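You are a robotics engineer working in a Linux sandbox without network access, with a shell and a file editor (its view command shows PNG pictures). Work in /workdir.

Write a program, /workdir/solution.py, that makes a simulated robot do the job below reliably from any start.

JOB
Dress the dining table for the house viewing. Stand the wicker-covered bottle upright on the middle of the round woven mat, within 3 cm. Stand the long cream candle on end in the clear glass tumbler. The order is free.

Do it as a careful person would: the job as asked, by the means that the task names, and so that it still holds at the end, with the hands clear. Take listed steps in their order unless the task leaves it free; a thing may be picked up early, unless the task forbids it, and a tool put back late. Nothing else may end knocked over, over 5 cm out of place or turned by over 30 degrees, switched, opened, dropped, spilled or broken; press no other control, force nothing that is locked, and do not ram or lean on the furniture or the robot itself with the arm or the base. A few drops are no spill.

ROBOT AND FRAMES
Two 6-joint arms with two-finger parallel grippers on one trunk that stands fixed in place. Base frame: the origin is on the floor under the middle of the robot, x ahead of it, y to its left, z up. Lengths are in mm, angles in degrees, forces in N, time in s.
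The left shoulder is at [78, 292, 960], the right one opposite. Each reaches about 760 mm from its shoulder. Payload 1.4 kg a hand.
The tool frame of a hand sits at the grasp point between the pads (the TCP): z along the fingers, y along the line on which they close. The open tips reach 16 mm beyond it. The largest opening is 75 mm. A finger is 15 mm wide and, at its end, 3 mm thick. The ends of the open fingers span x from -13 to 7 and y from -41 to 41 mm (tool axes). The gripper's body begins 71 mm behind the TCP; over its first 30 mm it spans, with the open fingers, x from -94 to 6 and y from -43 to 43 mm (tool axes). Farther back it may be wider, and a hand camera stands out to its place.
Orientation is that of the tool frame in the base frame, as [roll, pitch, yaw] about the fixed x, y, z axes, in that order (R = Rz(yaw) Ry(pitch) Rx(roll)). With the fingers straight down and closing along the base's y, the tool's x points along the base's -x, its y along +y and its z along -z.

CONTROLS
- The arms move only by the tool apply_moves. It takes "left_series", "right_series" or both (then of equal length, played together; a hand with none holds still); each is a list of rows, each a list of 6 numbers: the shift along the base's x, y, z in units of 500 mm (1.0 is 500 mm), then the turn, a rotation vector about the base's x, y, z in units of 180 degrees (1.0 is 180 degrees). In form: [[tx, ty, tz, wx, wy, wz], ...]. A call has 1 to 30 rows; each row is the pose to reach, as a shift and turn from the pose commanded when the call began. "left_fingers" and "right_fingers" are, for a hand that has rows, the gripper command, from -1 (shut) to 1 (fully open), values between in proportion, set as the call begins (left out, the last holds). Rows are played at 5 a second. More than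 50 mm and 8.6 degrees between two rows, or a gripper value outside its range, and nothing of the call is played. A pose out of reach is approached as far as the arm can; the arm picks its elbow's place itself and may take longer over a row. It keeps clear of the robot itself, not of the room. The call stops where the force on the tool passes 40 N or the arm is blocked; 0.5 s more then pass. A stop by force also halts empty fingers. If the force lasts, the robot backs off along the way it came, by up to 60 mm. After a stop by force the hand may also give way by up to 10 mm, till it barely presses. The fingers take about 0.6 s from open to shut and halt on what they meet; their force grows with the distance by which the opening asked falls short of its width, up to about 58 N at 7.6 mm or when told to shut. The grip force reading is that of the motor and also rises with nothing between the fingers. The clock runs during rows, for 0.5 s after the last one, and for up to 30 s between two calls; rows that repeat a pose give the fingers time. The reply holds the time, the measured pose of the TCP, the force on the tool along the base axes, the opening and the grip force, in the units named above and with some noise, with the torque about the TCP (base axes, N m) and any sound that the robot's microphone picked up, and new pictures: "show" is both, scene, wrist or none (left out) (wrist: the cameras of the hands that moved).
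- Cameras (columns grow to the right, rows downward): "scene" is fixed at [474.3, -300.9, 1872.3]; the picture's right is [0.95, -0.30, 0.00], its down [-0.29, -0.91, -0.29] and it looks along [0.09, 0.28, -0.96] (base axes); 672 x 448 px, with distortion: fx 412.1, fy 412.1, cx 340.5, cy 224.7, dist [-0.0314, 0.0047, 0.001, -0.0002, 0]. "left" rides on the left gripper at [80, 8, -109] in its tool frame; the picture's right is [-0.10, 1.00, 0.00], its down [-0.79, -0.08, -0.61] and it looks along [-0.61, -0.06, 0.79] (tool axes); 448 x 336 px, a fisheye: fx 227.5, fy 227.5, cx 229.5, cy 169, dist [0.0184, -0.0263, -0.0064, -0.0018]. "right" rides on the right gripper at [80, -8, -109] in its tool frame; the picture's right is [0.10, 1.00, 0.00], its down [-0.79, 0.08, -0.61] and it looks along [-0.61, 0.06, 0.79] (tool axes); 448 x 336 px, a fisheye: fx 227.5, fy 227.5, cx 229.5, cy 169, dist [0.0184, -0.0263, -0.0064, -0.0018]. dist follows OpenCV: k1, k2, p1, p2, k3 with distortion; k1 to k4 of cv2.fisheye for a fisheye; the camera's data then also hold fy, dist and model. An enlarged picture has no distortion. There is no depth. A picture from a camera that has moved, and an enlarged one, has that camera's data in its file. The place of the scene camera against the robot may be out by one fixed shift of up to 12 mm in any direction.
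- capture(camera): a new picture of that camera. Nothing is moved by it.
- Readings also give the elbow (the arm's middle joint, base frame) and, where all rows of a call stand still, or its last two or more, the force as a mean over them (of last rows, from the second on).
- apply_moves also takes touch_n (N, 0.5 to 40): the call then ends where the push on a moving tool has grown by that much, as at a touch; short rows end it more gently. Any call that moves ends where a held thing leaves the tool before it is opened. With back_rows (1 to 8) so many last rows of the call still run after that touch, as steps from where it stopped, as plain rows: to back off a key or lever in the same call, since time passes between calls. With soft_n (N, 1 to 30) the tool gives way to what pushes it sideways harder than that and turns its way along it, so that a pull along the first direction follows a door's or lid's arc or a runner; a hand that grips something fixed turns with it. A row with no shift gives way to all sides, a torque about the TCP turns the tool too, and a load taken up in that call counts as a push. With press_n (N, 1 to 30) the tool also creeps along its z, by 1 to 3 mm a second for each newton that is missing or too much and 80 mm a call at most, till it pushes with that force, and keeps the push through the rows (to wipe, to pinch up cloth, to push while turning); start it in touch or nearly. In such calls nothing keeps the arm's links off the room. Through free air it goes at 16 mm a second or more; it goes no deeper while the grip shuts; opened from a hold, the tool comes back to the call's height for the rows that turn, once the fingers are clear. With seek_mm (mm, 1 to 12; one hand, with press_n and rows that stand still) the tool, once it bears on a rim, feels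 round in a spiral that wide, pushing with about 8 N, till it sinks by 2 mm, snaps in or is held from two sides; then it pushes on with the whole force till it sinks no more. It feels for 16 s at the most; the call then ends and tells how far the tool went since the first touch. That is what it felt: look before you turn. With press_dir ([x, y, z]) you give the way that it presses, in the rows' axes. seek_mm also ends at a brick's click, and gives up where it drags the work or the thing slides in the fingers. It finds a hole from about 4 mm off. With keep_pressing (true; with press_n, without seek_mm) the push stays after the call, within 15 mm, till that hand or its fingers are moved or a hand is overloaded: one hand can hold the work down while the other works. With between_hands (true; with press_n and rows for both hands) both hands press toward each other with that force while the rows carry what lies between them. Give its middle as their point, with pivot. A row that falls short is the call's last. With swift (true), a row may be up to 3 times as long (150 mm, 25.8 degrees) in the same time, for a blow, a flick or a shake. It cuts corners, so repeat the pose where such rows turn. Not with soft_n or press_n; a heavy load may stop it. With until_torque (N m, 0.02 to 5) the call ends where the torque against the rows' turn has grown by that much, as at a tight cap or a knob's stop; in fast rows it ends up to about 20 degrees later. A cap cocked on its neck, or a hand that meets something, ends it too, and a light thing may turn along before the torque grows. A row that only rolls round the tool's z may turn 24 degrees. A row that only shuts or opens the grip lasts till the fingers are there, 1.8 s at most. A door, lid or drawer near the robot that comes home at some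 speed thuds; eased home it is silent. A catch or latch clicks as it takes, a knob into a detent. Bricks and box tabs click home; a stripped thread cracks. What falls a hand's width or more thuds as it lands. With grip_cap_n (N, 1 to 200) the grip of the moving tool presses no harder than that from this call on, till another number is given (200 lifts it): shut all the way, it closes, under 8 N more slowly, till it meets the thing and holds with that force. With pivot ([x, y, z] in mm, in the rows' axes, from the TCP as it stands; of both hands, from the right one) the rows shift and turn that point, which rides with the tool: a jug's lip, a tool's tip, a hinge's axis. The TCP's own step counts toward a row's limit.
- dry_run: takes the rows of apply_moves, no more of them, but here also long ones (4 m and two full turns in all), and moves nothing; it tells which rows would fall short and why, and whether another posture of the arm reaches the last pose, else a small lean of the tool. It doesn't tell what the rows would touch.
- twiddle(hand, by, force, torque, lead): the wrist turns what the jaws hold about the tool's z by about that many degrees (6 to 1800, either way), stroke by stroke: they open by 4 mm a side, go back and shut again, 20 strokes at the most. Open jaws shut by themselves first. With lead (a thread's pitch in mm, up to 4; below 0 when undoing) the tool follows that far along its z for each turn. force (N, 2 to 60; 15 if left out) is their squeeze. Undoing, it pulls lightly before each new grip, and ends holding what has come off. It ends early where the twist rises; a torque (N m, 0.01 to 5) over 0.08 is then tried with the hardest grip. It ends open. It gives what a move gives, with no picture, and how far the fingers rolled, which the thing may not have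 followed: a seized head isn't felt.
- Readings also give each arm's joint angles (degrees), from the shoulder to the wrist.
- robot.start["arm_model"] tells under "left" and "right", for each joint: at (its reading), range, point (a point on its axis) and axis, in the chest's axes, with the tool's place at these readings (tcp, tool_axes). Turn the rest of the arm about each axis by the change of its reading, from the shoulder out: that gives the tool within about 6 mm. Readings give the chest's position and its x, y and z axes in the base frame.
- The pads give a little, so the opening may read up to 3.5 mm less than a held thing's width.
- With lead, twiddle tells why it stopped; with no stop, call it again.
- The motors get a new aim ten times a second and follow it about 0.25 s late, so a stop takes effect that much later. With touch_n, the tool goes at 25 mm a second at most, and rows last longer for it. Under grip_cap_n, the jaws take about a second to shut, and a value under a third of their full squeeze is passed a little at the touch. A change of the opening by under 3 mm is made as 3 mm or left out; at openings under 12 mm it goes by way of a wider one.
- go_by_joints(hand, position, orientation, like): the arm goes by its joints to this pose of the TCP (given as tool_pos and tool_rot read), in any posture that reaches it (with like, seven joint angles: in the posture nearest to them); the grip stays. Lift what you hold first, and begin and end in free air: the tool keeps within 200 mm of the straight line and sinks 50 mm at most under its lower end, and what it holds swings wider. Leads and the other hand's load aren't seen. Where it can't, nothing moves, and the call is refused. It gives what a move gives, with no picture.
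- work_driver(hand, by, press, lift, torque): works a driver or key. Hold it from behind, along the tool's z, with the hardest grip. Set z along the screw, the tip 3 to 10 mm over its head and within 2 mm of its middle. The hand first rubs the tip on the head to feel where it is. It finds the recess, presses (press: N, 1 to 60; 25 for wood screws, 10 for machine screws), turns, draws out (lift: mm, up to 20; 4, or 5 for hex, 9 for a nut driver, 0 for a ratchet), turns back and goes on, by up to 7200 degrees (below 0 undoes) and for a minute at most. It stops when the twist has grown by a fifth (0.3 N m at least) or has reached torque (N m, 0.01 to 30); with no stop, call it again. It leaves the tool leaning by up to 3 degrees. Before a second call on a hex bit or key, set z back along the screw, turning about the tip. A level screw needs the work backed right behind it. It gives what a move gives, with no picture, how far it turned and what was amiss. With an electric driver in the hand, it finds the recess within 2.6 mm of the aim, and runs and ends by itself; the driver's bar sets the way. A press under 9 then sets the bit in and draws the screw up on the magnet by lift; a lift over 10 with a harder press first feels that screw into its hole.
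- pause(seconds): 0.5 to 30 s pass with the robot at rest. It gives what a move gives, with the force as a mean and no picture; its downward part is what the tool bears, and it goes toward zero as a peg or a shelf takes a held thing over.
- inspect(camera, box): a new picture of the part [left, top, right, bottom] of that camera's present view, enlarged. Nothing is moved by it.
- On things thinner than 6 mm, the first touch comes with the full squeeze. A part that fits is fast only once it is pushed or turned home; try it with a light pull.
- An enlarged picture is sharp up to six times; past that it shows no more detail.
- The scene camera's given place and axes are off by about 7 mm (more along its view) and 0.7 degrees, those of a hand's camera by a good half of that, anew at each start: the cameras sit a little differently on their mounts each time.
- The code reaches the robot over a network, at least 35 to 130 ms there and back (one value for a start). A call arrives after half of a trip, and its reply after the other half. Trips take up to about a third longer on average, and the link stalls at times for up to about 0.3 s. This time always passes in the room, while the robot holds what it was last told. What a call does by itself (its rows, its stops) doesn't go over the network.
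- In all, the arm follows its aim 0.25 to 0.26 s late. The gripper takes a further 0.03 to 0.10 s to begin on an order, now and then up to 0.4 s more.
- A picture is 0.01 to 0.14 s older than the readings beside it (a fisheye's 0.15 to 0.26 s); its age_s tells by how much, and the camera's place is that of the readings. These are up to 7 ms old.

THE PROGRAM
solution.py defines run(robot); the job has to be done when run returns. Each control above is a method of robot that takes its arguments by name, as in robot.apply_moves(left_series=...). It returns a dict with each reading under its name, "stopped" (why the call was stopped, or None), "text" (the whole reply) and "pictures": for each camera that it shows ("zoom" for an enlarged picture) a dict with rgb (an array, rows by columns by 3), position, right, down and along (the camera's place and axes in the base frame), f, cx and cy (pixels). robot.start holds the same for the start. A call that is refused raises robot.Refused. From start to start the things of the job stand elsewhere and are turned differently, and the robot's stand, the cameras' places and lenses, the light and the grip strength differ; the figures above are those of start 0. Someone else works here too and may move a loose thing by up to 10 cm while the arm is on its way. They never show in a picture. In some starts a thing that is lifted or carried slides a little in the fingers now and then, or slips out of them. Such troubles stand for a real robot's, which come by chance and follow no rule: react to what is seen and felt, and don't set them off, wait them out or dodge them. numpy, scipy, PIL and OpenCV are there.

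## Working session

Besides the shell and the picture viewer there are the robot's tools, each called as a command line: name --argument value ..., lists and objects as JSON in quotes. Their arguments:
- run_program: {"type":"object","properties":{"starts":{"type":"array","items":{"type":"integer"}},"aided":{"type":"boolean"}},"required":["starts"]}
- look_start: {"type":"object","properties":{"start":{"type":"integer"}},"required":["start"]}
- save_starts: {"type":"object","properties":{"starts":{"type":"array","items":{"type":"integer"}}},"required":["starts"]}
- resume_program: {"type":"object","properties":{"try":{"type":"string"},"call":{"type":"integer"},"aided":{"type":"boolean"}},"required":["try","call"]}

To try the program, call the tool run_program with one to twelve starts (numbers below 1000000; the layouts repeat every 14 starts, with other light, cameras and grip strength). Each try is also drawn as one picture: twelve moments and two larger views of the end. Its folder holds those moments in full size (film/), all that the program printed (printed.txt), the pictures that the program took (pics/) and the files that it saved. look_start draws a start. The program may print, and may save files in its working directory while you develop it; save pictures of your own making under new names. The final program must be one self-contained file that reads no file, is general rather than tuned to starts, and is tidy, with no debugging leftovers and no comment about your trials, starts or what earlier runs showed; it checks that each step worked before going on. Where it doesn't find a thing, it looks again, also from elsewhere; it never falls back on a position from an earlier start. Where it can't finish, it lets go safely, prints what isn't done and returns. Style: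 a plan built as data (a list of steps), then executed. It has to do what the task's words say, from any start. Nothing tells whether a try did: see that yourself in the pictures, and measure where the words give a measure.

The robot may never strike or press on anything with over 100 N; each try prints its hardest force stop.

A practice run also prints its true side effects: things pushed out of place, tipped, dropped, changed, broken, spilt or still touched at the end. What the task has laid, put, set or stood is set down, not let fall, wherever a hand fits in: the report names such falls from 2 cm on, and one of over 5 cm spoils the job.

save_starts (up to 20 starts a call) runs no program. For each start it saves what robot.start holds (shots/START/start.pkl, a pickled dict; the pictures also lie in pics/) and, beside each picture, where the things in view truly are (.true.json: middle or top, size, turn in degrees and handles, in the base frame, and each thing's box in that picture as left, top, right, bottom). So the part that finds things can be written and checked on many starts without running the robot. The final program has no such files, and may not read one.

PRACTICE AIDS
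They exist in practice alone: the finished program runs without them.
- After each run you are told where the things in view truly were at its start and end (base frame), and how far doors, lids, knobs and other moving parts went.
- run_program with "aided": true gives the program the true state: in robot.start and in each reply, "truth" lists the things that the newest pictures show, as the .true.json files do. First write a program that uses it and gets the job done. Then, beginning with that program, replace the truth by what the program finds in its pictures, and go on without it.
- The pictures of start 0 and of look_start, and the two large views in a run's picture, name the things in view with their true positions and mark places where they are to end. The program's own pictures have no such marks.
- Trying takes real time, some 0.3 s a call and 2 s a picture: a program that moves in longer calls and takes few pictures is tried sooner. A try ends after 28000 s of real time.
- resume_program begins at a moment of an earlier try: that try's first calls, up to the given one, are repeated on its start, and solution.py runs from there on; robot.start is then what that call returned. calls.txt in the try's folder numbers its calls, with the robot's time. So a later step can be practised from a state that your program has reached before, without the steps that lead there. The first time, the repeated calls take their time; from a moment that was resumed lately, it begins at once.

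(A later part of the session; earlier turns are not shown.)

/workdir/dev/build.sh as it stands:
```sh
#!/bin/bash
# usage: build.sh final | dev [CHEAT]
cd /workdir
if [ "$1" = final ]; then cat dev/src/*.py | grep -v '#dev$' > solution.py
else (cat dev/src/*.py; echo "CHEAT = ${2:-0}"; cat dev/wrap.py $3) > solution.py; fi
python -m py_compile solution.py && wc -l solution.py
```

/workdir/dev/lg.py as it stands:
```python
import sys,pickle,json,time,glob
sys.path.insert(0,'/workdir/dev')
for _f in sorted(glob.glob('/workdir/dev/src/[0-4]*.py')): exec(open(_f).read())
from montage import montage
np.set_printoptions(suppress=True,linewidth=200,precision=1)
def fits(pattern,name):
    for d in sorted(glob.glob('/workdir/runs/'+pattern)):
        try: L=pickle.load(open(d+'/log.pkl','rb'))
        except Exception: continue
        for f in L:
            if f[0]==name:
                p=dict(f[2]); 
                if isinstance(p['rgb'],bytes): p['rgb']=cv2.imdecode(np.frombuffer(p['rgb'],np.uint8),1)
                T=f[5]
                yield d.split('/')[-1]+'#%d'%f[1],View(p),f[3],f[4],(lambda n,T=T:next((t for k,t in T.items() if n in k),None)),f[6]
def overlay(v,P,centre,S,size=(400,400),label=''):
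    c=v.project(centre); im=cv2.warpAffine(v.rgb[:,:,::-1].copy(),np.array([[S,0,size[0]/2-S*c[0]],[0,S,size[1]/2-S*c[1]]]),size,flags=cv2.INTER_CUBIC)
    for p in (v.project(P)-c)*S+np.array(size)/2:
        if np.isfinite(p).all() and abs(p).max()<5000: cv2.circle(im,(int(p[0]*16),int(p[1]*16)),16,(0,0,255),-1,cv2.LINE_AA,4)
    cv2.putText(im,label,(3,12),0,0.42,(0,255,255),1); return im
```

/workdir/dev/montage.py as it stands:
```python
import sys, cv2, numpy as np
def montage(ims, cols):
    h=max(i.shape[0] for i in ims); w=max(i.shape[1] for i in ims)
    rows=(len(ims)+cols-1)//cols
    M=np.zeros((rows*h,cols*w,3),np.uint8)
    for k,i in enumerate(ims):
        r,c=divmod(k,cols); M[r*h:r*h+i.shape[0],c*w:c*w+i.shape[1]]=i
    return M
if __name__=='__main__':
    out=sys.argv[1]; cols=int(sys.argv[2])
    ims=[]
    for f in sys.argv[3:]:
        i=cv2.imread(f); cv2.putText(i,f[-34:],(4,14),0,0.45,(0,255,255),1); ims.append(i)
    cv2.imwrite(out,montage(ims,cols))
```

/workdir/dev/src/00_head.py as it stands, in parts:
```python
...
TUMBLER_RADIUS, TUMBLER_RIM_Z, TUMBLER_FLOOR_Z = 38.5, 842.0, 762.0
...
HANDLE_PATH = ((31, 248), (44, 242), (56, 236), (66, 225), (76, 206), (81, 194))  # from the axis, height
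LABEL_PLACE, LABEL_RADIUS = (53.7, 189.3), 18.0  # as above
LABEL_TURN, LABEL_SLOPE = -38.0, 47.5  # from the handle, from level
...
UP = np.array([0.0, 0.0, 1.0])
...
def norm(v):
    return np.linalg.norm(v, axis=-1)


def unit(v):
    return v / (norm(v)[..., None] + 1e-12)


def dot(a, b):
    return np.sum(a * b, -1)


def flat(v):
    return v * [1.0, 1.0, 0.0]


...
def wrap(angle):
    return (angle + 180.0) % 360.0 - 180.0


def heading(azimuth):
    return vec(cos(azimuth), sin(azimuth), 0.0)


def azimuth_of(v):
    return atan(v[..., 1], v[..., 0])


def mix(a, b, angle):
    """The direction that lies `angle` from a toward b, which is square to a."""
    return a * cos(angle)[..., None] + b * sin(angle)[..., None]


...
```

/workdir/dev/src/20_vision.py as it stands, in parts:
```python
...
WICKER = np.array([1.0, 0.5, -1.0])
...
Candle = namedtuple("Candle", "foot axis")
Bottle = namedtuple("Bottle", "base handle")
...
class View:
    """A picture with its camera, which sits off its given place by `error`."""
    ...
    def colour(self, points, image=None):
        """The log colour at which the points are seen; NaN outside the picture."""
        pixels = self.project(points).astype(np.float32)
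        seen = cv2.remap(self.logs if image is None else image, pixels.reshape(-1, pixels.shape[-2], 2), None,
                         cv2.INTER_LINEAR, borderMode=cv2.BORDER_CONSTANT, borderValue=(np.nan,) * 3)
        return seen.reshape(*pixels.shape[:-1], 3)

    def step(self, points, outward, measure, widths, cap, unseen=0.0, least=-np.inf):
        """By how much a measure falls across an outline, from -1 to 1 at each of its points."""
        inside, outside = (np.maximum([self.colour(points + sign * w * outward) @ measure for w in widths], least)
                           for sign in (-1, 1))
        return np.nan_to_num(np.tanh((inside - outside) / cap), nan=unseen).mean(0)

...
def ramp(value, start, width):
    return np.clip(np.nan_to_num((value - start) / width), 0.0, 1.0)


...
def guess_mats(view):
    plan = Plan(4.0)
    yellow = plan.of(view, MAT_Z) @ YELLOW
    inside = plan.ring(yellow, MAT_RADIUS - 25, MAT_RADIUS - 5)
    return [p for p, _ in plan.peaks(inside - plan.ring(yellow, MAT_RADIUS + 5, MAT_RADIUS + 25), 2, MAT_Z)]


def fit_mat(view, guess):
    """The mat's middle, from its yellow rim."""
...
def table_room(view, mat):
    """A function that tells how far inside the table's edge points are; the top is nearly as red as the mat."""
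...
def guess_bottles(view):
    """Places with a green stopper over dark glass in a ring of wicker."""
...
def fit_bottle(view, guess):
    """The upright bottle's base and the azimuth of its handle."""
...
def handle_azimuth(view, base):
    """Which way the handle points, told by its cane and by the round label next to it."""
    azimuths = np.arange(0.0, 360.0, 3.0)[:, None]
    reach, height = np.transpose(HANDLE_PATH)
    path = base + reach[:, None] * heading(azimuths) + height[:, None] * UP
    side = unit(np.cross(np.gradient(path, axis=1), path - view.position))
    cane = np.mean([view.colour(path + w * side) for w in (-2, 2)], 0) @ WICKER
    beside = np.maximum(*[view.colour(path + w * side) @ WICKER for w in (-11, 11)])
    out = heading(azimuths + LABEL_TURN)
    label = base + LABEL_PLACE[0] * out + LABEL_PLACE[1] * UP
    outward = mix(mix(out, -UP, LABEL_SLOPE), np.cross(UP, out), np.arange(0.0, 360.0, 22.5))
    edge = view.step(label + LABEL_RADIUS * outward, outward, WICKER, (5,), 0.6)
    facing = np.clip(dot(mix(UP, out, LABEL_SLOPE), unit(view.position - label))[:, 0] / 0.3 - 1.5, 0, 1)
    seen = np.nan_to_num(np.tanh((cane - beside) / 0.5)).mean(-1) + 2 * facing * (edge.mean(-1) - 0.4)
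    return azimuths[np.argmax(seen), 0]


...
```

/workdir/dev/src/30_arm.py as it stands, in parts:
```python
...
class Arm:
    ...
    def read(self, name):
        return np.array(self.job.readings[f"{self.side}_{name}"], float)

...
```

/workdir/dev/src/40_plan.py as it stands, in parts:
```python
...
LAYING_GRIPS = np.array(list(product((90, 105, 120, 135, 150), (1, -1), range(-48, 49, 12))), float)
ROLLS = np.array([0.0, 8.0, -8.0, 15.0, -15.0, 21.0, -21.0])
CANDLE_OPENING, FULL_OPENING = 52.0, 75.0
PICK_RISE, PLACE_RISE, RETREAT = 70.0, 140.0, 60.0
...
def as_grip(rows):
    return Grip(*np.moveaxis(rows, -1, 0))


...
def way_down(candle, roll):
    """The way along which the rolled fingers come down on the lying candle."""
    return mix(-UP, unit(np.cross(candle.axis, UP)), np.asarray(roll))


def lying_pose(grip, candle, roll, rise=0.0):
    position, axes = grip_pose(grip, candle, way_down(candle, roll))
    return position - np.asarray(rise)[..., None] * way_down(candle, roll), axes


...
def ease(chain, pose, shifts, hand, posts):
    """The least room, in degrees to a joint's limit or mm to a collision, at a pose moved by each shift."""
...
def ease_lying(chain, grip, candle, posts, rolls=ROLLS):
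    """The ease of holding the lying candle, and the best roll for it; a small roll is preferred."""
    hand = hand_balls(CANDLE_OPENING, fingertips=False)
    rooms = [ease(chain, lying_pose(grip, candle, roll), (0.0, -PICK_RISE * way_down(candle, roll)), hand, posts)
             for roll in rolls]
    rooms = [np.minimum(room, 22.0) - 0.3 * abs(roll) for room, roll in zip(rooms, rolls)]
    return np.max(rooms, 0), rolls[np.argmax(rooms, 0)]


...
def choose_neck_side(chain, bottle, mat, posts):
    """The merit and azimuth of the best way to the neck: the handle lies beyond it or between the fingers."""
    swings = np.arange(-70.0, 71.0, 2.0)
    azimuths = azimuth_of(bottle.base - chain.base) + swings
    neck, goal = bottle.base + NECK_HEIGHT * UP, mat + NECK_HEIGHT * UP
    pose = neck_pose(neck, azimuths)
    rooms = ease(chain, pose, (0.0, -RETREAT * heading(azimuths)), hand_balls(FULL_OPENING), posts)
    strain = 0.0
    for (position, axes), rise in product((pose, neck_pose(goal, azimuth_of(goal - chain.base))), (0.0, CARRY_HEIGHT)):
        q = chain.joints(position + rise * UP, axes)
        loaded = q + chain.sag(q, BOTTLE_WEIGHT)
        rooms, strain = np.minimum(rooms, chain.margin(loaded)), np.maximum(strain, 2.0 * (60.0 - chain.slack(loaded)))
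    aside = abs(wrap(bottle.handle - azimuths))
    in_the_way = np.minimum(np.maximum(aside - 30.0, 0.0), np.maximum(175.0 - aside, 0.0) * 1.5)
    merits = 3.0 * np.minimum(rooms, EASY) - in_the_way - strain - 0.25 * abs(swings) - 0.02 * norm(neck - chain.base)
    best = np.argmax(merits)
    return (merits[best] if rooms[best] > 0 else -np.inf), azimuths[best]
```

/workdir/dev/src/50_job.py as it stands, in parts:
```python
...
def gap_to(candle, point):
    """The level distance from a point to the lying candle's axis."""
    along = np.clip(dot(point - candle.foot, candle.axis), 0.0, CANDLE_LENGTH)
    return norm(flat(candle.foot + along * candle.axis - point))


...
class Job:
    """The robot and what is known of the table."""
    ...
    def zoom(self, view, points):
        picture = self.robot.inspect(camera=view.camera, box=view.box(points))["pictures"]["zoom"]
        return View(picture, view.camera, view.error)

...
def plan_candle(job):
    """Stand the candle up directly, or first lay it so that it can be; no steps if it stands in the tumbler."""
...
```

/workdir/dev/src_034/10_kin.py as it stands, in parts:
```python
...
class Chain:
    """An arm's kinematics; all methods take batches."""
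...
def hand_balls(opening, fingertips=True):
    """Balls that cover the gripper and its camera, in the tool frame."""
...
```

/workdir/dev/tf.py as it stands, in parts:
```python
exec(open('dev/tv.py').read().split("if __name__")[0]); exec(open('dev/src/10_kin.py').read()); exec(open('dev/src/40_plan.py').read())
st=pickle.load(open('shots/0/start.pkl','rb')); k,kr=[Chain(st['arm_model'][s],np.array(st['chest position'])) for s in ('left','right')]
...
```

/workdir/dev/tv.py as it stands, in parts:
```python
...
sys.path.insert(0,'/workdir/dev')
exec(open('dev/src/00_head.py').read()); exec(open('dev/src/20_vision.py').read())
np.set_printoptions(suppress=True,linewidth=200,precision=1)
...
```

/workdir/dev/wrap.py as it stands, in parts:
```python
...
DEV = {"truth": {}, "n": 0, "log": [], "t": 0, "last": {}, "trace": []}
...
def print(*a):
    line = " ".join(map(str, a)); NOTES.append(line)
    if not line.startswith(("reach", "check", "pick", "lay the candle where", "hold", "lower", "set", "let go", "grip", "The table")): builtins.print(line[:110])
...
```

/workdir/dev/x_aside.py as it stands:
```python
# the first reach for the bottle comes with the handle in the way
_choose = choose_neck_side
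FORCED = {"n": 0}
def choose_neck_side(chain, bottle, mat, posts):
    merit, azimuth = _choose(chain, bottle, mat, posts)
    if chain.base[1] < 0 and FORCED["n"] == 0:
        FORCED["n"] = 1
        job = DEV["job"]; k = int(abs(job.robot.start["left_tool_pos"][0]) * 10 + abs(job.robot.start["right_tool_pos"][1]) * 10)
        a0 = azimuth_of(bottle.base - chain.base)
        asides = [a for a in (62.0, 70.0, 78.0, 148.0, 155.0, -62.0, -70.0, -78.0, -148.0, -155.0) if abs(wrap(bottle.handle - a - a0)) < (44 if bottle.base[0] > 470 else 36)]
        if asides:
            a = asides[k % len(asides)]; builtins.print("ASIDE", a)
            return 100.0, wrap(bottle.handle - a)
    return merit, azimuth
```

```bash
cd /workdir; cut -c1-170 runs/039_start176/notes.txt | grep -v 'spot\|fingers\|in tumbler' | head -48; for s in 168 178 191; do grep -h 'opening\|landed\|off by' runs/039_start$s/notes.txt | cut -c1-100; done
```

```text
   #3 t6       TRUE candle [422.0, 403.0, 761.0] 177.00 0 [750.0, 772.0]
   #3 t6       TRUE demi [499.0, -290.0, 883.0] -90.00 0 [750.0, 1016.0]
   #3 t6       TRUE tumbler [479.0, 510.0, 796.0] -86.00 0 [750.0, 842.0]
   #3 t6       TRUE seagrass [491.0, 8.0, 759.0] -91.00 0 [756.0, 762.0]
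   #3 t6       TRUE stopper [500.0, -290.0, 1014.0] -90.00 0 [1000.0, 1028.0]
   #7 t6 bottle off by [   8.2 -298.7   -0. ]
   #7 t6 bottle side right 41.00 handle 148.00
reach for the bottle
   #10 t14 neck [ 485.8 -305.5  991.6] [-6.9  4.9] 0.76 [-16.6 -14.8   9.6]
   #13 t19 neck [ 487.4 -299.  1002. ] [-8.3  3.4] 0.72 [ 1.6  6.6 10.4]
   #17 t22 neck [ 481.3 -275.5 1006.7] [-7.9  3.3] 0.68 [-6.1 23.5  4.7]
   #22 t26 neck [ 471.5 -263.4 1010. ] [-8.1  2.3] 0.72 [-9.8 12.1  3.3]
   #25 t28 neck [ 459.6 -260.  1010.1] [-8.  3.] 0.72 [-11.9   3.4   0. ]
   #29 t31 neck [ 455.2 -254.5 1014.1] [-9.8  0.6] 0.72 [-4.4  5.5  4. ]
   #34 t37 at neck [-2.3 -0.6 -6.9]
grip the bottle's neck
   #35 t40 opening 36.80
set the bottle on the mat
   #36 t46 landed [-1.4  2.5 24.6] heading 41.94 35.70
let go of the bottle
   #38 t49 STOPPED stopped in row 2 (right hand): the force on the tool passed its limit at 40 N (the readings are from after the stop); the commanded pose is now the me
trouble: stopped in row 2 (right hand): the force on the tool passed its limit at 40 N (the readings are from after the stop); the commanded pose is now the measured one
   #43 t57       TRUE demi [468.0, 49.0, 895.0] -143.00 0 [762.0, 1028.0]
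   #43 t57       TRUE seagrass [491.0, -5.0, 759.0] -84.00 0 [756.0, 762.0]
   #43 t57       TRUE stopper [468.0, 48.0, 1027.0] -143.00 0 [1013.0, 1041.0]
   #47 t57 bottle off by [-23.8  54.5   0. ]
   #47 t57 bottle side left -41.36 handle 176.36
reach for the bottle
   #50 t65 neck [477.4  43.2 984.9] [3.3 0.9] 0.74 [ 6.7 -6.3 -9.1]
   #53 t69 neck [478.2  43.  987.9] [1.3 2. ] 0.77 [ 0.8 -0.2  3.1]
   #57 t72 neck [479.3  41.4 990.3] [0.8 2.6] 0.77 [ 1.  -1.6  2.3]
   #58 t75 at neck [-0.8  0.7  1.8]
grip the bottle's neck
   #59 t77 opening 37.10
set the bottle on the mat
   #60 t84 landed [ 1.  -2.6  1.7] heading -35.27 37.10
let go of the bottle
   #64 t93       TRUE demi [493.0, -9.0, 895.0] -137.00 0 [762.0, 1028.0]
   #64 t93       TRUE stopper [493.0, -10.0, 1027.0] -137.00 0 [1012.0, 1041.0]
   #68 t93 bottle off by [ 1.6 -4.6  0. ]
The table is dressed.
   #7 t7 bottle off by [  42.1 -297.1   -0. ]
   #18 t28 opening 36.80
   #19 t34 landed [-4.6  0.5 13.9] heading 25.70 36.80
   #27 t43 bottle off by [-13.9   8.8   0. ]
   #39 t64 opening 36.80
   #40 t70 landed [-5.1  1.6  1. ] heading 24.69 36.40
   #48 t79 bottle off by [-1.2  1.7  0. ]
   #7 t7 bottle off by [ -11.5 -337.    -0. ]
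   #19 t27 opening 37.80
   #20 t34 landed [ 0.2 -3.1 10.5] heading 28.93 37.80
   #28 t42 bottle off by [ -6.7 -14.6   0. ]
   #46 t68 opening 36.20
   #47 t75 landed [-3.1 -1.7  0.2] heading 29.09 36.20
   #55 t84 bottle off by [-2.4 -1.1  0. ]
   #7 t7 bottle off by [ -96.4 -354.3   -0. ]
   #19 t27 opening 36.80
   #20 t33 landed [-2.6  1.9 19.4] heading 28.99 36.00
   #28 t42 bottle off by [-15.6   7.1   0. ]
   #40 t62 opening 37.10
   #41 t68 landed [-2.  -2.7  5.1] heading 28.48 36.00
   #49 t77 bottle off by [-6.2 -2.8  0. ]
```

View /workdir/runs/039_start176/film.png

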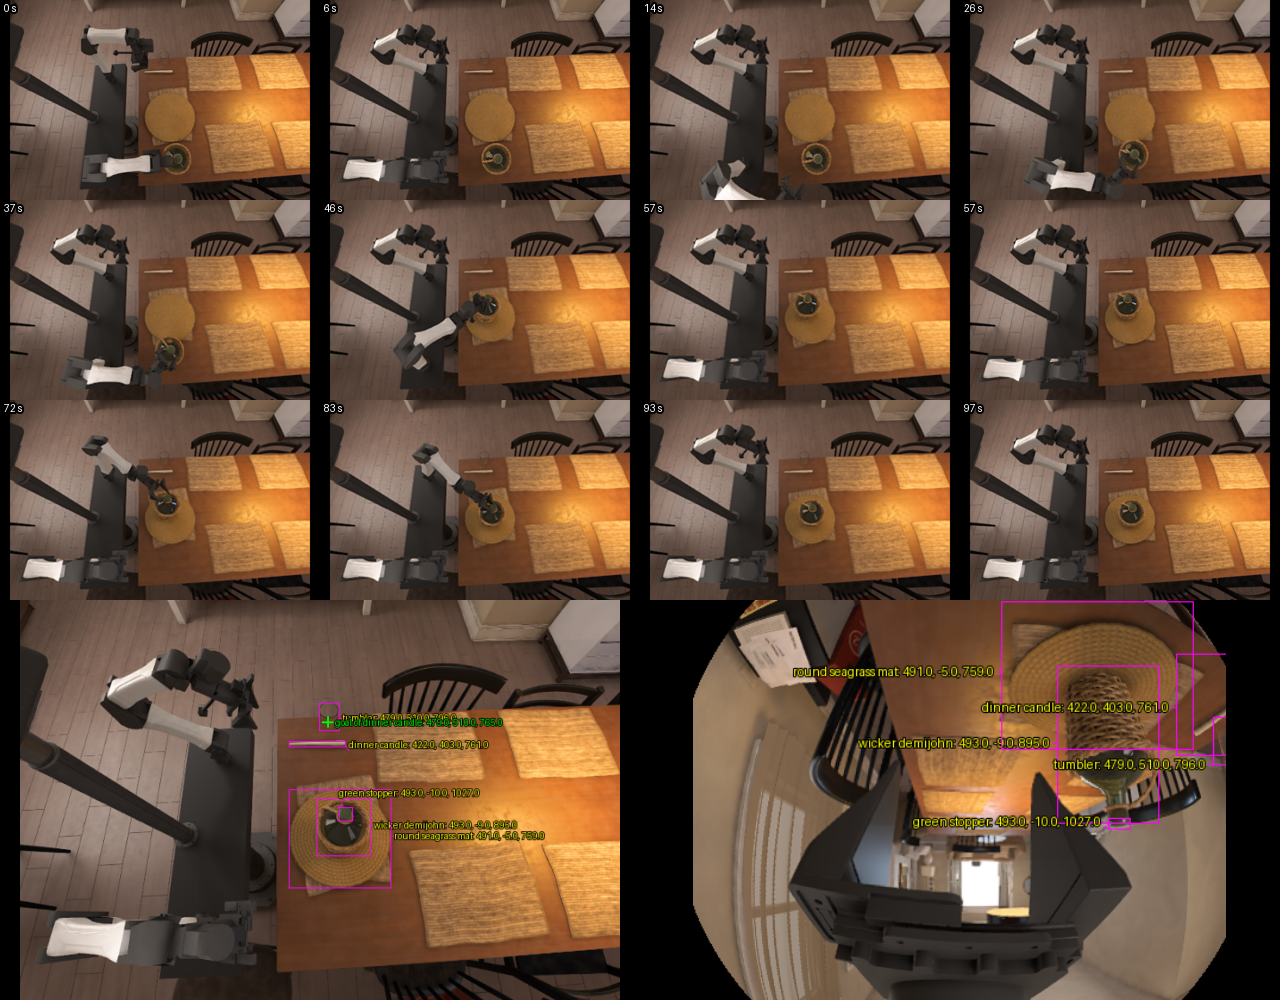

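```bash
cd /workdir; python - <<'EOF'
import glob,re,numpy as np
bad=[];errs=[]
for d in sorted(glob.glob('runs/03[1-9]_start*')):
    try: lines=open(d+'/notes.txt').read().split('\n')
    except: continue
    yaw=None
    for l in lines:
        m=re.search(r'TRUE demi \[.*\] ([-\d.]+)',l)
        if m: yaw=float(m[1])
        m=re.search(r'#(\d+) .*spot bottle \(\[.*\] ([-\d.]+)\) ([\d.]+)',l)
        if m and yaw is not None and float(m[3])>0.5:
            e=(float(m[2])-(yaw-84)+180)%360-180; errs.append(e)
            if abs(e)>15: bad.append((d[5:],int(d.split('start')[1])%14,m[1],yaw,float(m[2]),round(e)))
errs=np.array(errs); print(len(errs),np.median(errs),(abs(errs)>15).sum())
for b in bad: print(b)
EOF
```

```text
331 3.0 10
('032_start134', 8, '274', -54.0, 177.0, -45)
('034_start134', 8, '103', -54.0, 177.0, -45)
('035_start153', 13, '4', -63.0, 312.0, 99)
('035_start153', 13, '99', -63.0, 312.0, 99)
('035_start157', 3, '23', 44.0, 117.0, 157)
('036_start153', 13, '4', -63.0, 312.0, 99)
('036_start153', 13, '85', -63.0, 315.0, 102)
('036_start157', 3, '22', 44.0, 129.0, 169)
('038_start1015', 7, '134', 122.0, 18.0, -20)
('039_start181', 13, '4', -63.0, 321.0, 108)
```

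```bash
cd /workdir/dev; cat > hd.py <<'EOF'
exec(open('/workdir/dev/lg.py').read())
import re,os
YAW=[-90,-93,-90,44,46,-90,-90,83,-90,152,-163,-90,98,-63]
def load(f):
    p=json.load(open(f[:-4]+'.json')); p['rgb']=cv2.imread(f)[:,:,::-1].copy(); return View(p)
def data():
    if os.path.exists('/tmp/hd.pkl'): return pickle.load(open('/tmp/hd.pkl','rb'))
    out=[];seen=set()
    for d in sorted(glob.glob('/workdir/runs/03[1-9]_start*')):
        n=int(d.split('start')[1]); zs=sorted(glob.glob(d+'/pics/*zoom.png')); sc=sorted(glob.glob(d+'/pics/*scene.png'))
        items=[]
        if n not in seen: items.append((sc[1],YAW[n%14])); seen.add(n)
        if os.path.exists(d+'/notes.txt'):
            s=open(d+'/notes.txt').read(); y=re.findall(r'TRUE demi \[.*\] ([-\d.]+)',s)
            if y and 'dressed' in s[-40:]: items.append((sc[-1],float(y[-1])))
        for f,y in items:
            z=next(x for x in zs if x>f); g=guess_bottles(load(f))[0]; b,q=fit_bottle(load(z),g)
            if q>0.5: out.append((z,b.base,wrap(y-84.)))
    pickle.dump(out,open('/tmp/hd.pkl','wb')); return out
if __name__=='__main__':
    D=data(); print(len(D)); ims=[]; E=[]
    for z,base,h in D:
        v=load(z); e=wrap(handle_azimuth(v,base)-h); E.append(e)
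        if abs(e)>14:
            r,ht=np.transpose(HANDLE_PATH); P=np.vstack([base+r[:,None]*heading(a)+ht[:,None]*UP for a in (h,)]+[base+r[-1]*heading(h+e)+ht[-1]*UP])
            ims.append(overlay(v,P,base+200*UP,0.9,(400,400),z[14:28]+' %d'%e)); print(z,h,e)
    print(np.median(E),np.percentile(np.abs(E),[50,90]))
    if ims: cv2.imwrite('m1.png',montage(ims[:9],3))
EOF
python hd.py
```

```text
140
/workdir/runs/034_start134/pics/121_zoom.png -138.0 -45.0
/workdir/runs/035_start153/pics/005_zoom.png -147.0 99.0
/workdir/runs/037_start1012/pics/005_zoom.png -38.0 44.0
/workdir/runs/038_start1015/pics/154_zoom.png 38.0 -20.0
/workdir/runs/039_start181/pics/005_zoom.png -147.0 108.0
4.0 [4. 6.]
```

View /workdir/dev/m1.png

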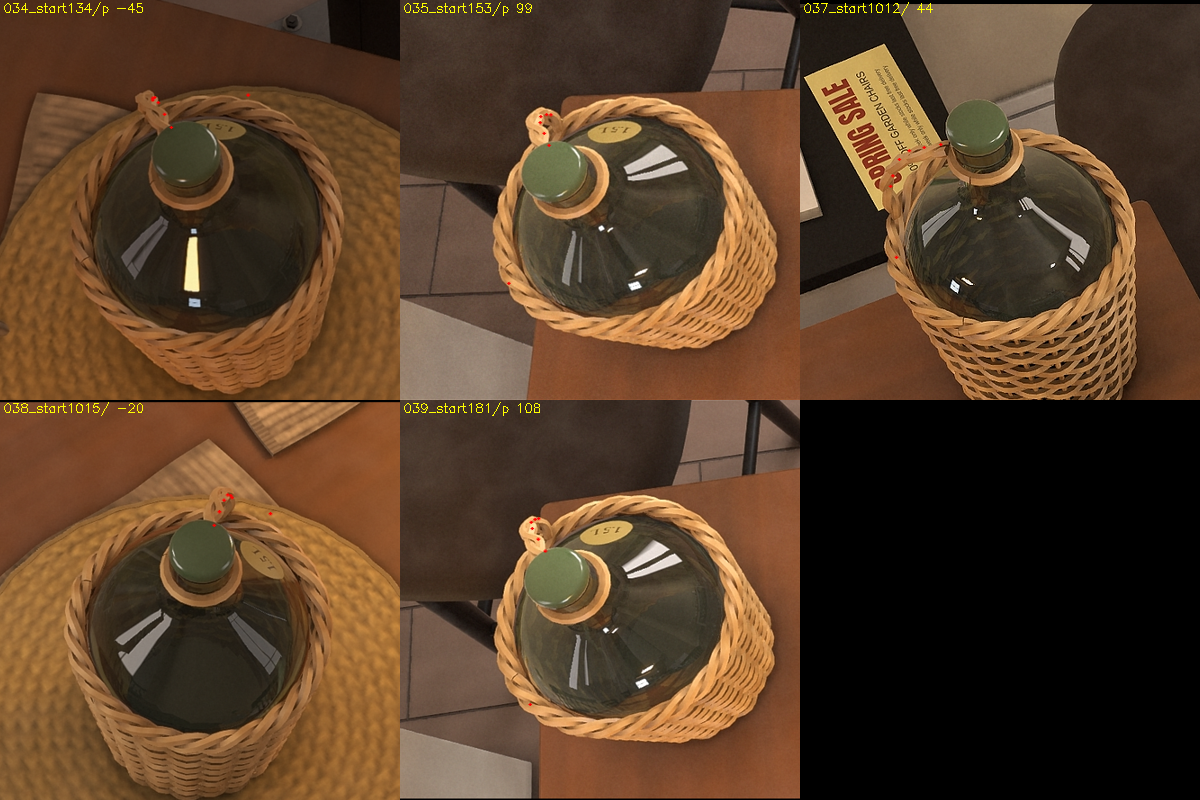

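```bash
cd /workdir/dev; cat > hd2.py <<'EOF'
exec(open('hd.py').read().split("if __name__")[0])
D=data()
azimuths = np.arange(0.0, 360.0, 3.0)[:, None]
F=[]
for z,base,h in D:
    view=load(z)
    reach, height = np.transpose(HANDLE_PATH)
    path = base + reach[:, None] * heading(azimuths) + height[:, None] * UP
    side = unit(np.cross(np.gradient(path, axis=1), path - view.position))
    cane = np.mean([view.colour(path + w * side) for w in (-2, 2)], 0) @ WICKER
    beside = np.maximum(*[view.colour(path + w * side) @ WICKER for w in (-11, 11)])
    out = heading(azimuths + LABEL_TURN)
    label = base + LABEL_PLACE[0] * out + LABEL_PLACE[1] * UP
    outward = mix(mix(out, -UP, LABEL_SLOPE), np.cross(UP, out), np.arange(0.0, 360.0, 22.5))
    edge = view.step(label + LABEL_RADIUS * outward, outward, WICKER, (5,), 0.6)
    f = dot(mix(UP, out, LABEL_SLOPE), unit(view.position - label))[:, 0]
    c=np.nan_to_num(np.tanh((cane - beside) / 0.5))
    # where the line of sight to each handle point meets the basket's rim level
    ray=path-view.position; hit=path+ray*((base[2]+175-path[...,2])/ray[...,2])[...,None]; r=norm(flat(hit-base))
    F.append((c,edge.mean(-1),f,r,h))
def ev(a,b,g,t,rw):
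    E=[];M=[]
    for c,e,f,r,h in F:
        w=1-rw*np.clip(1.5-abs(r-80)/10,0,1)
        s=(c*w).mean(-1)+g*np.clip((f-a)/b,0,1)*(e-t)
        err=wrap(azimuths[:,0]-h-4); E.append(abs(err[s.argmax()])); M.append(s[abs(err)<12].max()-s[abs(err)>25].max())
    return (np.array(E)>14).sum(), np.sort(M)[:6].round(2).tolist()
print(ev(.45,.3,2,.4,0))
R=[(ev(a,b,g,t,rw),a,b,g,t,rw) for a,b,g,t,rw in product((0,.1,.2,.3,.45),(.15,.3),(2,3),(.2,.3,.4),(0,.5,1))]
for r in sorted(R,key=lambda r:(r[0][0],-np.mean(r[0][1][:4])))[:14]: print(r)
print([r for r in sorted(R,key=lambda r:(r[0][0],-np.mean(r[0][1][:4]))) if r[-1]==0][:4])
EOF
python hd2.py
```

```text
(np.int64(5), [-0.18, -0.16, -0.11, -0.11, -0.02, 0.01])
((np.int64(0), [0.09, 0.09, 0.32, 0.4, 0.48, 0.49]), 0.2, 0.15, 3, 0.3, 0)
((np.int64(0), [0.09, 0.1, 0.2, 0.45, 0.56, 0.57]), 0.1, 0.3, 3, 0.4, 0)
((np.int64(0), [0.09, 0.1, 0.16, 0.44, 0.47, 0.57]), 0.1, 0.3, 3, 0.3, 0)
((np.int64(0), [0.06, 0.07, 0.25, 0.35, 0.48, 0.48]), 0.2, 0.15, 3, 0.2, 0.5)
((np.int64(0), [0.09, 0.11, 0.22, 0.29, 0.38, 0.41]), 0.1, 0.3, 2, 0.4, 0)
((np.int64(0), [0.09, 0.09, 0.25, 0.28, 0.34, 0.34]), 0.2, 0.3, 3, 0.3, 0)
((np.int64(0), [0.04, 0.08, 0.1, 0.48, 0.48, 0.53]), 0.1, 0.3, 3, 0.3, 0.5)
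((np.int64(0), [0.04, 0.08, 0.14, 0.4, 0.53, 0.61]), 0.1, 0.3, 3, 0.4, 0.5)
((np.int64(0), [0.04, 0.09, 0.09, 0.44, 0.51, 0.53]), 0.2, 0.15, 3, 0.4, 0)
((np.int64(0), [0.06, 0.07, 0.23, 0.28, 0.51, 0.53]), 0.2, 0.15, 3, 0.3, 0.5)
((np.int64(0), [0.05, 0.08, 0.14, 0.33, 0.35, 0.42]), 0.1, 0.3, 2, 0.4, 0.5)
((np.int64(0), [0.06, 0.07, 0.22, 0.24, 0.31, 0.41]), 0.2, 0.15, 2, 0.3, 0.5)
((np.int64(0), [0.09, 0.09, 0.1, 0.3, 0.3, 0.38]), 0.2, 0.15, 2, 0.4, 0)
((np.int64(0), [0.05, 0.08, 0.12, 0.3, 0.39, 0.39]), 0.1, 0.3, 2, 0.3, 0.5)
[((np.int64(0), [0.09, 0.09, 0.32, 0.4, 0.48, 0.49]), 0.2, 0.15, 3, 0.3, 0), ((np.int64(0), [0.09, 0.1, 0.2, 0.45, 0.56, 0.57]), 0.1, 0.3, 3, 0.4, 0), ((np.int64(0), [0.09, 0.1, 0.16, 0.44, 0.47, 0.57]), 0.1, 0.3, 3, 0.3, 0), ((np.int64(0), [0.09, 0.11, 0.22, 0.29, 0.38, 0.41]), 0.1, 0.3, 2, 0.4, 0)]
```

```bash
cd /workdir; python - <<'EOF'
def sub(f, a, b, n=1):
    p='dev/src/'+f; s=open(p).read(); assert s.count(a)==n,(f,a,s.count(a)); open(p,'w').write(s.replace(a,b))
sub('20_vision.py','''    facing = np.clip(dot(mix(UP, out, LABEL_SLOPE), unit(view.position - label))[:, 0] / 0.3 - 1.5, 0, 1)
    seen = np.nan_to_num(np.tanh((cane - beside) / 0.5)).mean(-1) + 2 * facing * (edge.mean(-1) - 0.4)
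''','''    facing = ramp(dot(mix(UP, out, LABEL_SLOPE), unit(view.position - label))[:, 0], 0.15, 0.22)
    seen = np.nan_to_num(np.tanh((cane - beside) / 0.5)).mean(-1) + 3 * facing * (edge.mean(-1) - 0.35)
''')
sub('40_plan.py','''    in_the_way = np.minimum(np.maximum(aside - 30.0, 0.0), np.maximum(175.0 - aside, 0.0) * 1.5)
''','''    in_the_way = np.interp(aside, (30.0, 90.0, 145.0, 157.0, 175.0), (0.0, 60.0, 90.0, 27.0, 0.0))
''')
EOF
(cd dev; python hd.py); sed -i 's/(62.0, 70.0, 78.0, 148.0, 155.0, -62.0, -70.0, -78.0, -148.0, -155.0)/(78.0, 85.0, 92.0, -78.0, -85.0, -92.0)/' dev/x_aside.py; dev/build.sh dev 1 dev/x_aside.py
```

```text
140
4.0 [4. 6.]
1594 solution.py
```

run_program --starts '[219,233,247,192,206,220]' --aided true

```text
start 219: the program ran to its end; ended at 85 s after 51 calls; force stops 0; side effects: none; picture: runs/040_start219/film.png
truly, at the start (base frame, mm): wicker demijohn middle [447.0, -392.0, 883.0], turned 152.0 degrees; round seagrass mat middle [541.0, -42.0, 759.0], turned -91.0 degrees; dinner candle middle [493.0, 290.0, 761.0], turned -176.0 degrees; tumbler middle [535.0, 403.0, 796.0], turned -79.0 degrees; green stopper middle [446.0, -393.0, 1014.0], turned 152.0 degrees; padded stool middle [115.0, -625.0, 331.0], turned -98.0 degrees; woven place mat middle [548.0, -24.0, 752.0], its own corners [[408.0, -252.0, 753.0], [689.0, -232.0, 753.0], [689.0, 198.0, 753.0], [382.0, 169.0, 753.0]], 94% lying open
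truly, at the end (base frame, mm): wicker demijohn middle [543.0, -49.0, 895.0], turned 138.0 degrees; round seagrass mat middle [542.0, -40.0, 759.0], turned -91.0 degrees; dinner candle middle [493.0, 290.0, 761.0], turned -176.0 degrees; tumbler middle [535.0, 403.0, 796.0], turned -79.0 degrees; green stopper middle [542.0, -50.0, 1027.0], turned 138.0 degrees
ASIDE 78.0

start 233: the program ran to its end; ended at 80 s after 49 calls; force stops 0; side effects: none; picture: runs/040_start233/film.png
truly, at the start (base frame, mm): wicker demijohn middle [447.0, -392.0, 883.0], turned 152.0 degrees; round seagrass mat middle [541.0, -42.0, 759.0], turned -91.0 degrees; dinner candle middle [493.0, 290.0, 761.0], turned -176.0 degrees; tumbler middle [535.0, 403.0, 796.0], turned -79.0 degrees; green stopper middle [446.0, -393.0, 1014.0], turned 152.0 degrees; padded stool middle [115.0, -625.0, 331.0], turned -98.0 degrees; woven place mat middle [548.0, -24.0, 752.0], its own corners [[408.0, -252.0, 753.0], [689.0, -232.0, 753.0], [689.0, 198.0, 753.0], [382.0, 169.0, 753.0]], 94% lying open
truly, at the end (base frame, mm): wicker demijohn middle [544.0, -31.0, 895.0], turned -140.0 degrees; round seagrass mat middle [541.0, -39.0, 759.0], turned -91.0 degrees; dinner candle middle [493.0, 290.0, 761.0], turned -176.0 degrees; tumbler middle [535.0, 403.0, 796.0], turned -79.0 degrees; green stopper middle [545.0, -31.0, 1027.0], turned -140.0 degrees
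ASIDE 92.0

start 247: the program ran to its end; ended at 47 s after 29 calls; force stops 0; side effects: none; picture: runs/040_start247/film.png
truly, at the start (base frame, mm): wicker demijohn middle [447.0, -392.0, 883.0], turned 152.0 degrees; round seagrass mat middle [541.0, -42.0, 759.0], turned -91.0 degrees; dinner candle middle [493.0, 290.0, 761.0], turned -176.0 degrees; tumbler middle [535.0, 403.0, 796.0], turned -79.0 degrees; green stopper middle [446.0, -393.0, 1014.0], turned 152.0 degrees; padded stool middle [115.0, -625.0, 331.0], turned -98.0 degrees
truly, at the end (base frame, mm): wicker demijohn middle [548.0, -31.0, 895.0], turned -175.0 degrees; round seagrass mat middle [542.0, -39.0, 759.0], turned -91.0 degrees; dinner candle middle [493.0, 290.0, 761.0], turned -176.0 degrees; tumbler middle [535.0, 403.0, 796.0], turned -79.0 degrees; green stopper middle [548.0, -31.0, 1027.0], turned -175.0 degrees
ASIDE 78.0

start 192: the program ran to its end; ended at 51 s after 33 calls; force stops 0; side effects: none; picture: runs/040_start192/film.png
truly, at the start (base frame, mm): wicker demijohn middle [488.0, -390.0, 883.0], turned -163.0 degrees; round seagrass mat middle [503.0, -47.0, 759.0], turned 88.0 degrees; dinner candle middle [575.0, 237.0, 761.0], turned 6.0 degrees; tumbler middle [460.0, 372.0, 796.0], turned -10.0 degrees; green stopper middle [488.0, -391.0, 1014.0], turned -163.0 degrees; padded stool middle [165.0, -625.0, 331.0], turned -98.0 degrees
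truly, at the end (base frame, mm): wicker demijohn middle [506.0, -36.0, 895.0], turned -171.0 degrees; round seagrass mat middle [503.0, -47.0, 759.0], turned 88.0 degrees; dinner candle middle [575.0, 237.0, 761.0], turned 6.0 degrees; tumbler middle [460.0, 372.0, 796.0], turned -10.0 degrees; green stopper middle [507.0, -37.0, 1026.0], turned -171.0 degrees
ASIDE 92.0

start 206: the program ran to its end; ended at 86 s after 52 calls; force stops 0; side effects: none; picture: runs/040_start206/film.png
truly, at the start (base frame, mm): wicker demijohn middle [488.0, -390.0, 883.0], turned -163.0 degrees; round seagrass mat middle [503.0, -47.0, 759.0], turned 88.0 degrees; dinner candle middle [575.0, 237.0, 761.0], turned 6.0 degrees; tumbler middle [460.0, 372.0, 796.0], turned -10.0 degrees; green stopper middle [488.0, -391.0, 1014.0], turned -163.0 degrees; padded stool middle [165.0, -625.0, 331.0], turned -98.0 degrees
truly, at the end (base frame, mm): wicker demijohn middle [503.0, -42.0, 895.0], turned -142.0 degrees; round seagrass mat middle [505.0, -43.0, 759.0], turned 88.0 degrees; dinner candle middle [575.0, 237.0, 761.0], turned 6.0 degrees; tumbler middle [460.0, 372.0, 796.0], turned -10.0 degrees; green stopper middle [505.0, -42.0, 1026.0], turned -142.0 degrees
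ASIDE 92.0

start 220: the program ran to its end; ended at 49 s after 29 calls; force stops 0; side effects: none; picture: runs/040_start220/film.png
truly, at the start (base frame, mm): wicker demijohn middle [488.0, -390.0, 883.0], turned -163.0 degrees; round seagrass mat middle [503.0, -47.0, 759.0], turned 88.0 degrees; dinner candle middle [575.0, 237.0, 761.0], turned 6.0 degrees; tumbler middle [460.0, 372.0, 796.0], turned -10.0 degrees; green stopper middle [488.0, -391.0, 1014.0], turned -163.0 degrees; padded stool middle [165.0, -625.0, 331.0], turned -98.0 degrees
truly, at the end (base frame, mm): wicker demijohn middle [498.0, -33.0, 895.0], turned -170.0 degrees; round seagrass mat middle [503.0, -48.0, 759.0], turned 88.0 degrees; dinner candle middle [575.0, 237.0, 761.0], turned 6.0 degrees; tumbler middle [460.0, 372.0, 796.0], turned -10.0 degrees; green stopper middle [499.0, -34.0, 1026.0], turned -170.0 degrees
ASIDE 85.0
```

```bash
cd /workdir; cat > dev/u23.py <<'EOF'
import sys, pickle, glob, json, collections, types
def note(*a): LAST[:] = a
LAST=[]
exec(''.join(open(f).read() for f in sorted(glob.glob('/workdir/dev/src/*.py'))))
np.set_printoptions(suppress=True, precision=0, linewidth=220)
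from multiprocessing import Pool
def one(i):
    rng=np.random.default_rng(i); L=i%14
    st = pickle.load(open('/workdir/shots/%d/start.pkl'%L, 'rb'))
    job=Job(types.SimpleNamespace(start=st))
    tr = json.load(open(glob.glob('/workdir/shots/%d/pics/*scene.true.json'%L)[0]))['things']
    T = lambda k: flat(np.array(next(t for t in tr if k in t['name'])['centre'], float))
    mat=fit_mat(job.overview,guess_mats(job.overview)[0])[0]; e=flat(mat)-T('seagrass'); inside=table_room(job.overview,mat)
    for _ in range(5000):
        rim=T('tumbler')+e+heading(rng.uniform(0,360))*rng.uniform(0,120)+TUMBLER_RIM_Z*UP
        ax=heading(rng.uniform(0,360)); c=Candle(T('candle')+e+heading(rng.uniform(0,360))*rng.uniform(0,120)+760*UP-117*ax,ax)
        if gap_to(c,rim)>70 and gap_to(c,mat)>200 and norm(flat(rim-mat))>240 and rim[1]-e[1]<T('seagrass')[1]+520 and min(c.foot[0],(c.foot+234*ax)[0],rim[0]-40)-e[0]>T('seagrass')[0]-260 and max(c.foot[1],(c.foot+234*ax)[1])-e[1]<T('seagrass')[1]+550: break
    job.places=dict(mat=mat,tumbler=rim,candle=c,bottle=Bottle(T('demi')+e+750*UP,0.))
    res=[]
    for k in range(3):
        try: p=plan_candle(job)
        except Trouble as t: res.append(str(t)); break
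        if p[-1].words.startswith('let go'): res.append('direct' if LAST[-1]>5 or LAST[0]!='direct' else 'tight'); break
        res.append('relay'); job.places['candle']=p[-1].arguments[2]
    return L,' '.join(res),rim[:2].round(),(c.foot+117*ax)[:2].round(),round(azimuth_of(ax))
if __name__=='__main__':
    R=Pool(4).map(one,range(196))
    print(collections.Counter(r[1] for r in R))
    for r in R:
        if r[1] not in('direct','relay direct'): print(r)
EOF
nproc; time OMP_NUM_THREADS=1 python dev/u23.py 2>&1 | tail -30
```

```text
2
Counter({'direct': 117, 'relay direct': 75, 'the candle cannot be brought within reach': 3, 'relay relay direct': 1})
(0, 'relay relay direct', array([480., 299.]), array([726., 388.]), 15)
(0, 'the candle cannot be brought within reach', array([571., 338.]), array([723., 418.]), -44)
(0, 'the candle cannot be brought within reach', array([438., 383.]), array([716., 359.]), 116)
(0, 'the candle cannot be brought within reach', array([557., 354.]), array([650., 362.]), -45)
real	3m18.484s
user	6m17.578s
sys	0m2.476s
```

```bash
cd /workdir; cat > dev/u24.py <<'EOF'
import sys, pickle, glob, json, collections, types
exec(''.join(open(f).read() for f in sorted(glob.glob('/workdir/dev/src/*.py'))))
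np.set_printoptions(suppress=True, precision=0, linewidth=220)
st = pickle.load(open('/workdir/shots/0/start.pkl', 'rb'))
c=Chain(st['arm_model']['left'], np.array(st['chest position']))
for rim,mid,yaw in (([571,338],[723,418],-44),([438,383],[716,359],116),([557,354],[650,362],-45),([515,302],[643,356],73),([515,302],[690,356],73),([515,302],[740,356],73),([590,330],[660,356],73)):
    ax=heading(float(yaw)); cd=Candle(np.array([*mid,760.])-117*ax,ax); posts=[(*rim,41.5,842.)]
    hand = hand_balls(CANDLE_OPENING, fingertips=False); g=as_grip(LAYING_GRIPS)
    print(rim,mid,yaw,[ (r,int(max(ease(c, lying_pose(g, cd, roll), (0.0, -PICK_RISE * way_down(cd, roll)), hand, posts).max() for roll in (r,-r)))) for r in (0.,8.,15.,21.,28.,35.,42.)])
EOF
python dev/u24.py; grep -h ' roll ' runs/03[1-8]_*/notes.txt | awk '{print $4}' | sort -n | uniq -c
```

```text
[571, 338] [723, 418] -44 [(0.0, -999), (8.0, -999), (15.0, -7), (21.0, 5), (28.0, 11), (35.0, 7), (42.0, 1)]
[438, 383] [716, 359] 116 [(0.0, -999), (8.0, -999), (15.0, -999), (21.0, -10), (28.0, 11), (35.0, 9), (42.0, 3)]
[557, 354] [650, 362] -45 [(0.0, -3), (8.0, 0), (15.0, -2), (21.0, -2), (28.0, -4), (35.0, -1), (42.0, -5)]
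[515, 302] [643, 356] 73 [(0.0, -999), (8.0, 7), (15.0, 21), (21.0, 18), (28.0, 10), (35.0, 3), (42.0, -1)]
[515, 302] [690, 356] 73 [(0.0, -999), (8.0, -999), (15.0, -3), (21.0, 12), (28.0, 14), (35.0, 9), (42.0, 3)]
[515, 302] [740, 356] 73 [(0.0, -999), (8.0, -999), (15.0, -999), (21.0, -999), (28.0, -9), (35.0, 7), (42.0, 3)]
[590, 330] [660, 356] 73 [(0.0, -999), (8.0, -27), (15.0, -19), (21.0, -4), (28.0, 0), (35.0, 0), (42.0, -1)]
      2 -15.00
      4 -8.00
     95 0.00
      4 8.00
      1 15.00
      4 21.00
```

```bash
cd /workdir; python - <<'EOF'
def sub(f, a, b, n=1):
    p='dev/src/'+f; s=open(p).read(); assert s.count(a)==n,(f,a,s.count(a)); open(p,'w').write(s.replace(a,b))
sub('40_plan.py','ROLLS = np.array([0.0, 8.0, -8.0, 15.0, -15.0, 21.0, -21.0])','ROLLS = np.array([0.0, 8.0, -8.0, 15.0, -15.0, 21.0, -21.0, 28.0, -28.0, 34.0, -34.0])')
sub('40_plan.py','rooms = [np.minimum(room, 22.0) - 0.3 * abs(roll) for room, roll in zip(rooms, rolls)]','rooms = [np.minimum(room, 22.0) * (1.0 - abs(roll) / 60.0) for room, roll in zip(rooms, rolls)]')
EOF
cat > dev/x_roll.py <<'EOF'
# the first pick-up is made with a large roll
_plan = plan_candle
STATE = {"first": True}
_ease_lying = ease_lying
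def ease_lying(chain, grip, candle, posts, rolls=ROLLS):
    job = DEV["job"]; k = int(abs(job.robot.start["left_tool_pos"][0]) * 10 + abs(job.robot.start["right_tool_pos"][1]) * 10)
    if STATE["first"] and len(rolls) > 5 and not job.hold: rolls = ROLLS[7:9] if k % 2 else ROLLS[9:]
    return _ease_lying(chain, grip, candle, posts, rolls)
_lay = lay_candle
def lay_candle(*a):
    STATE["first"] = False; _lay(*a)
EOF
dev/build.sh dev 3 dev/x_roll.py
```

```text
1591 solution.py
```

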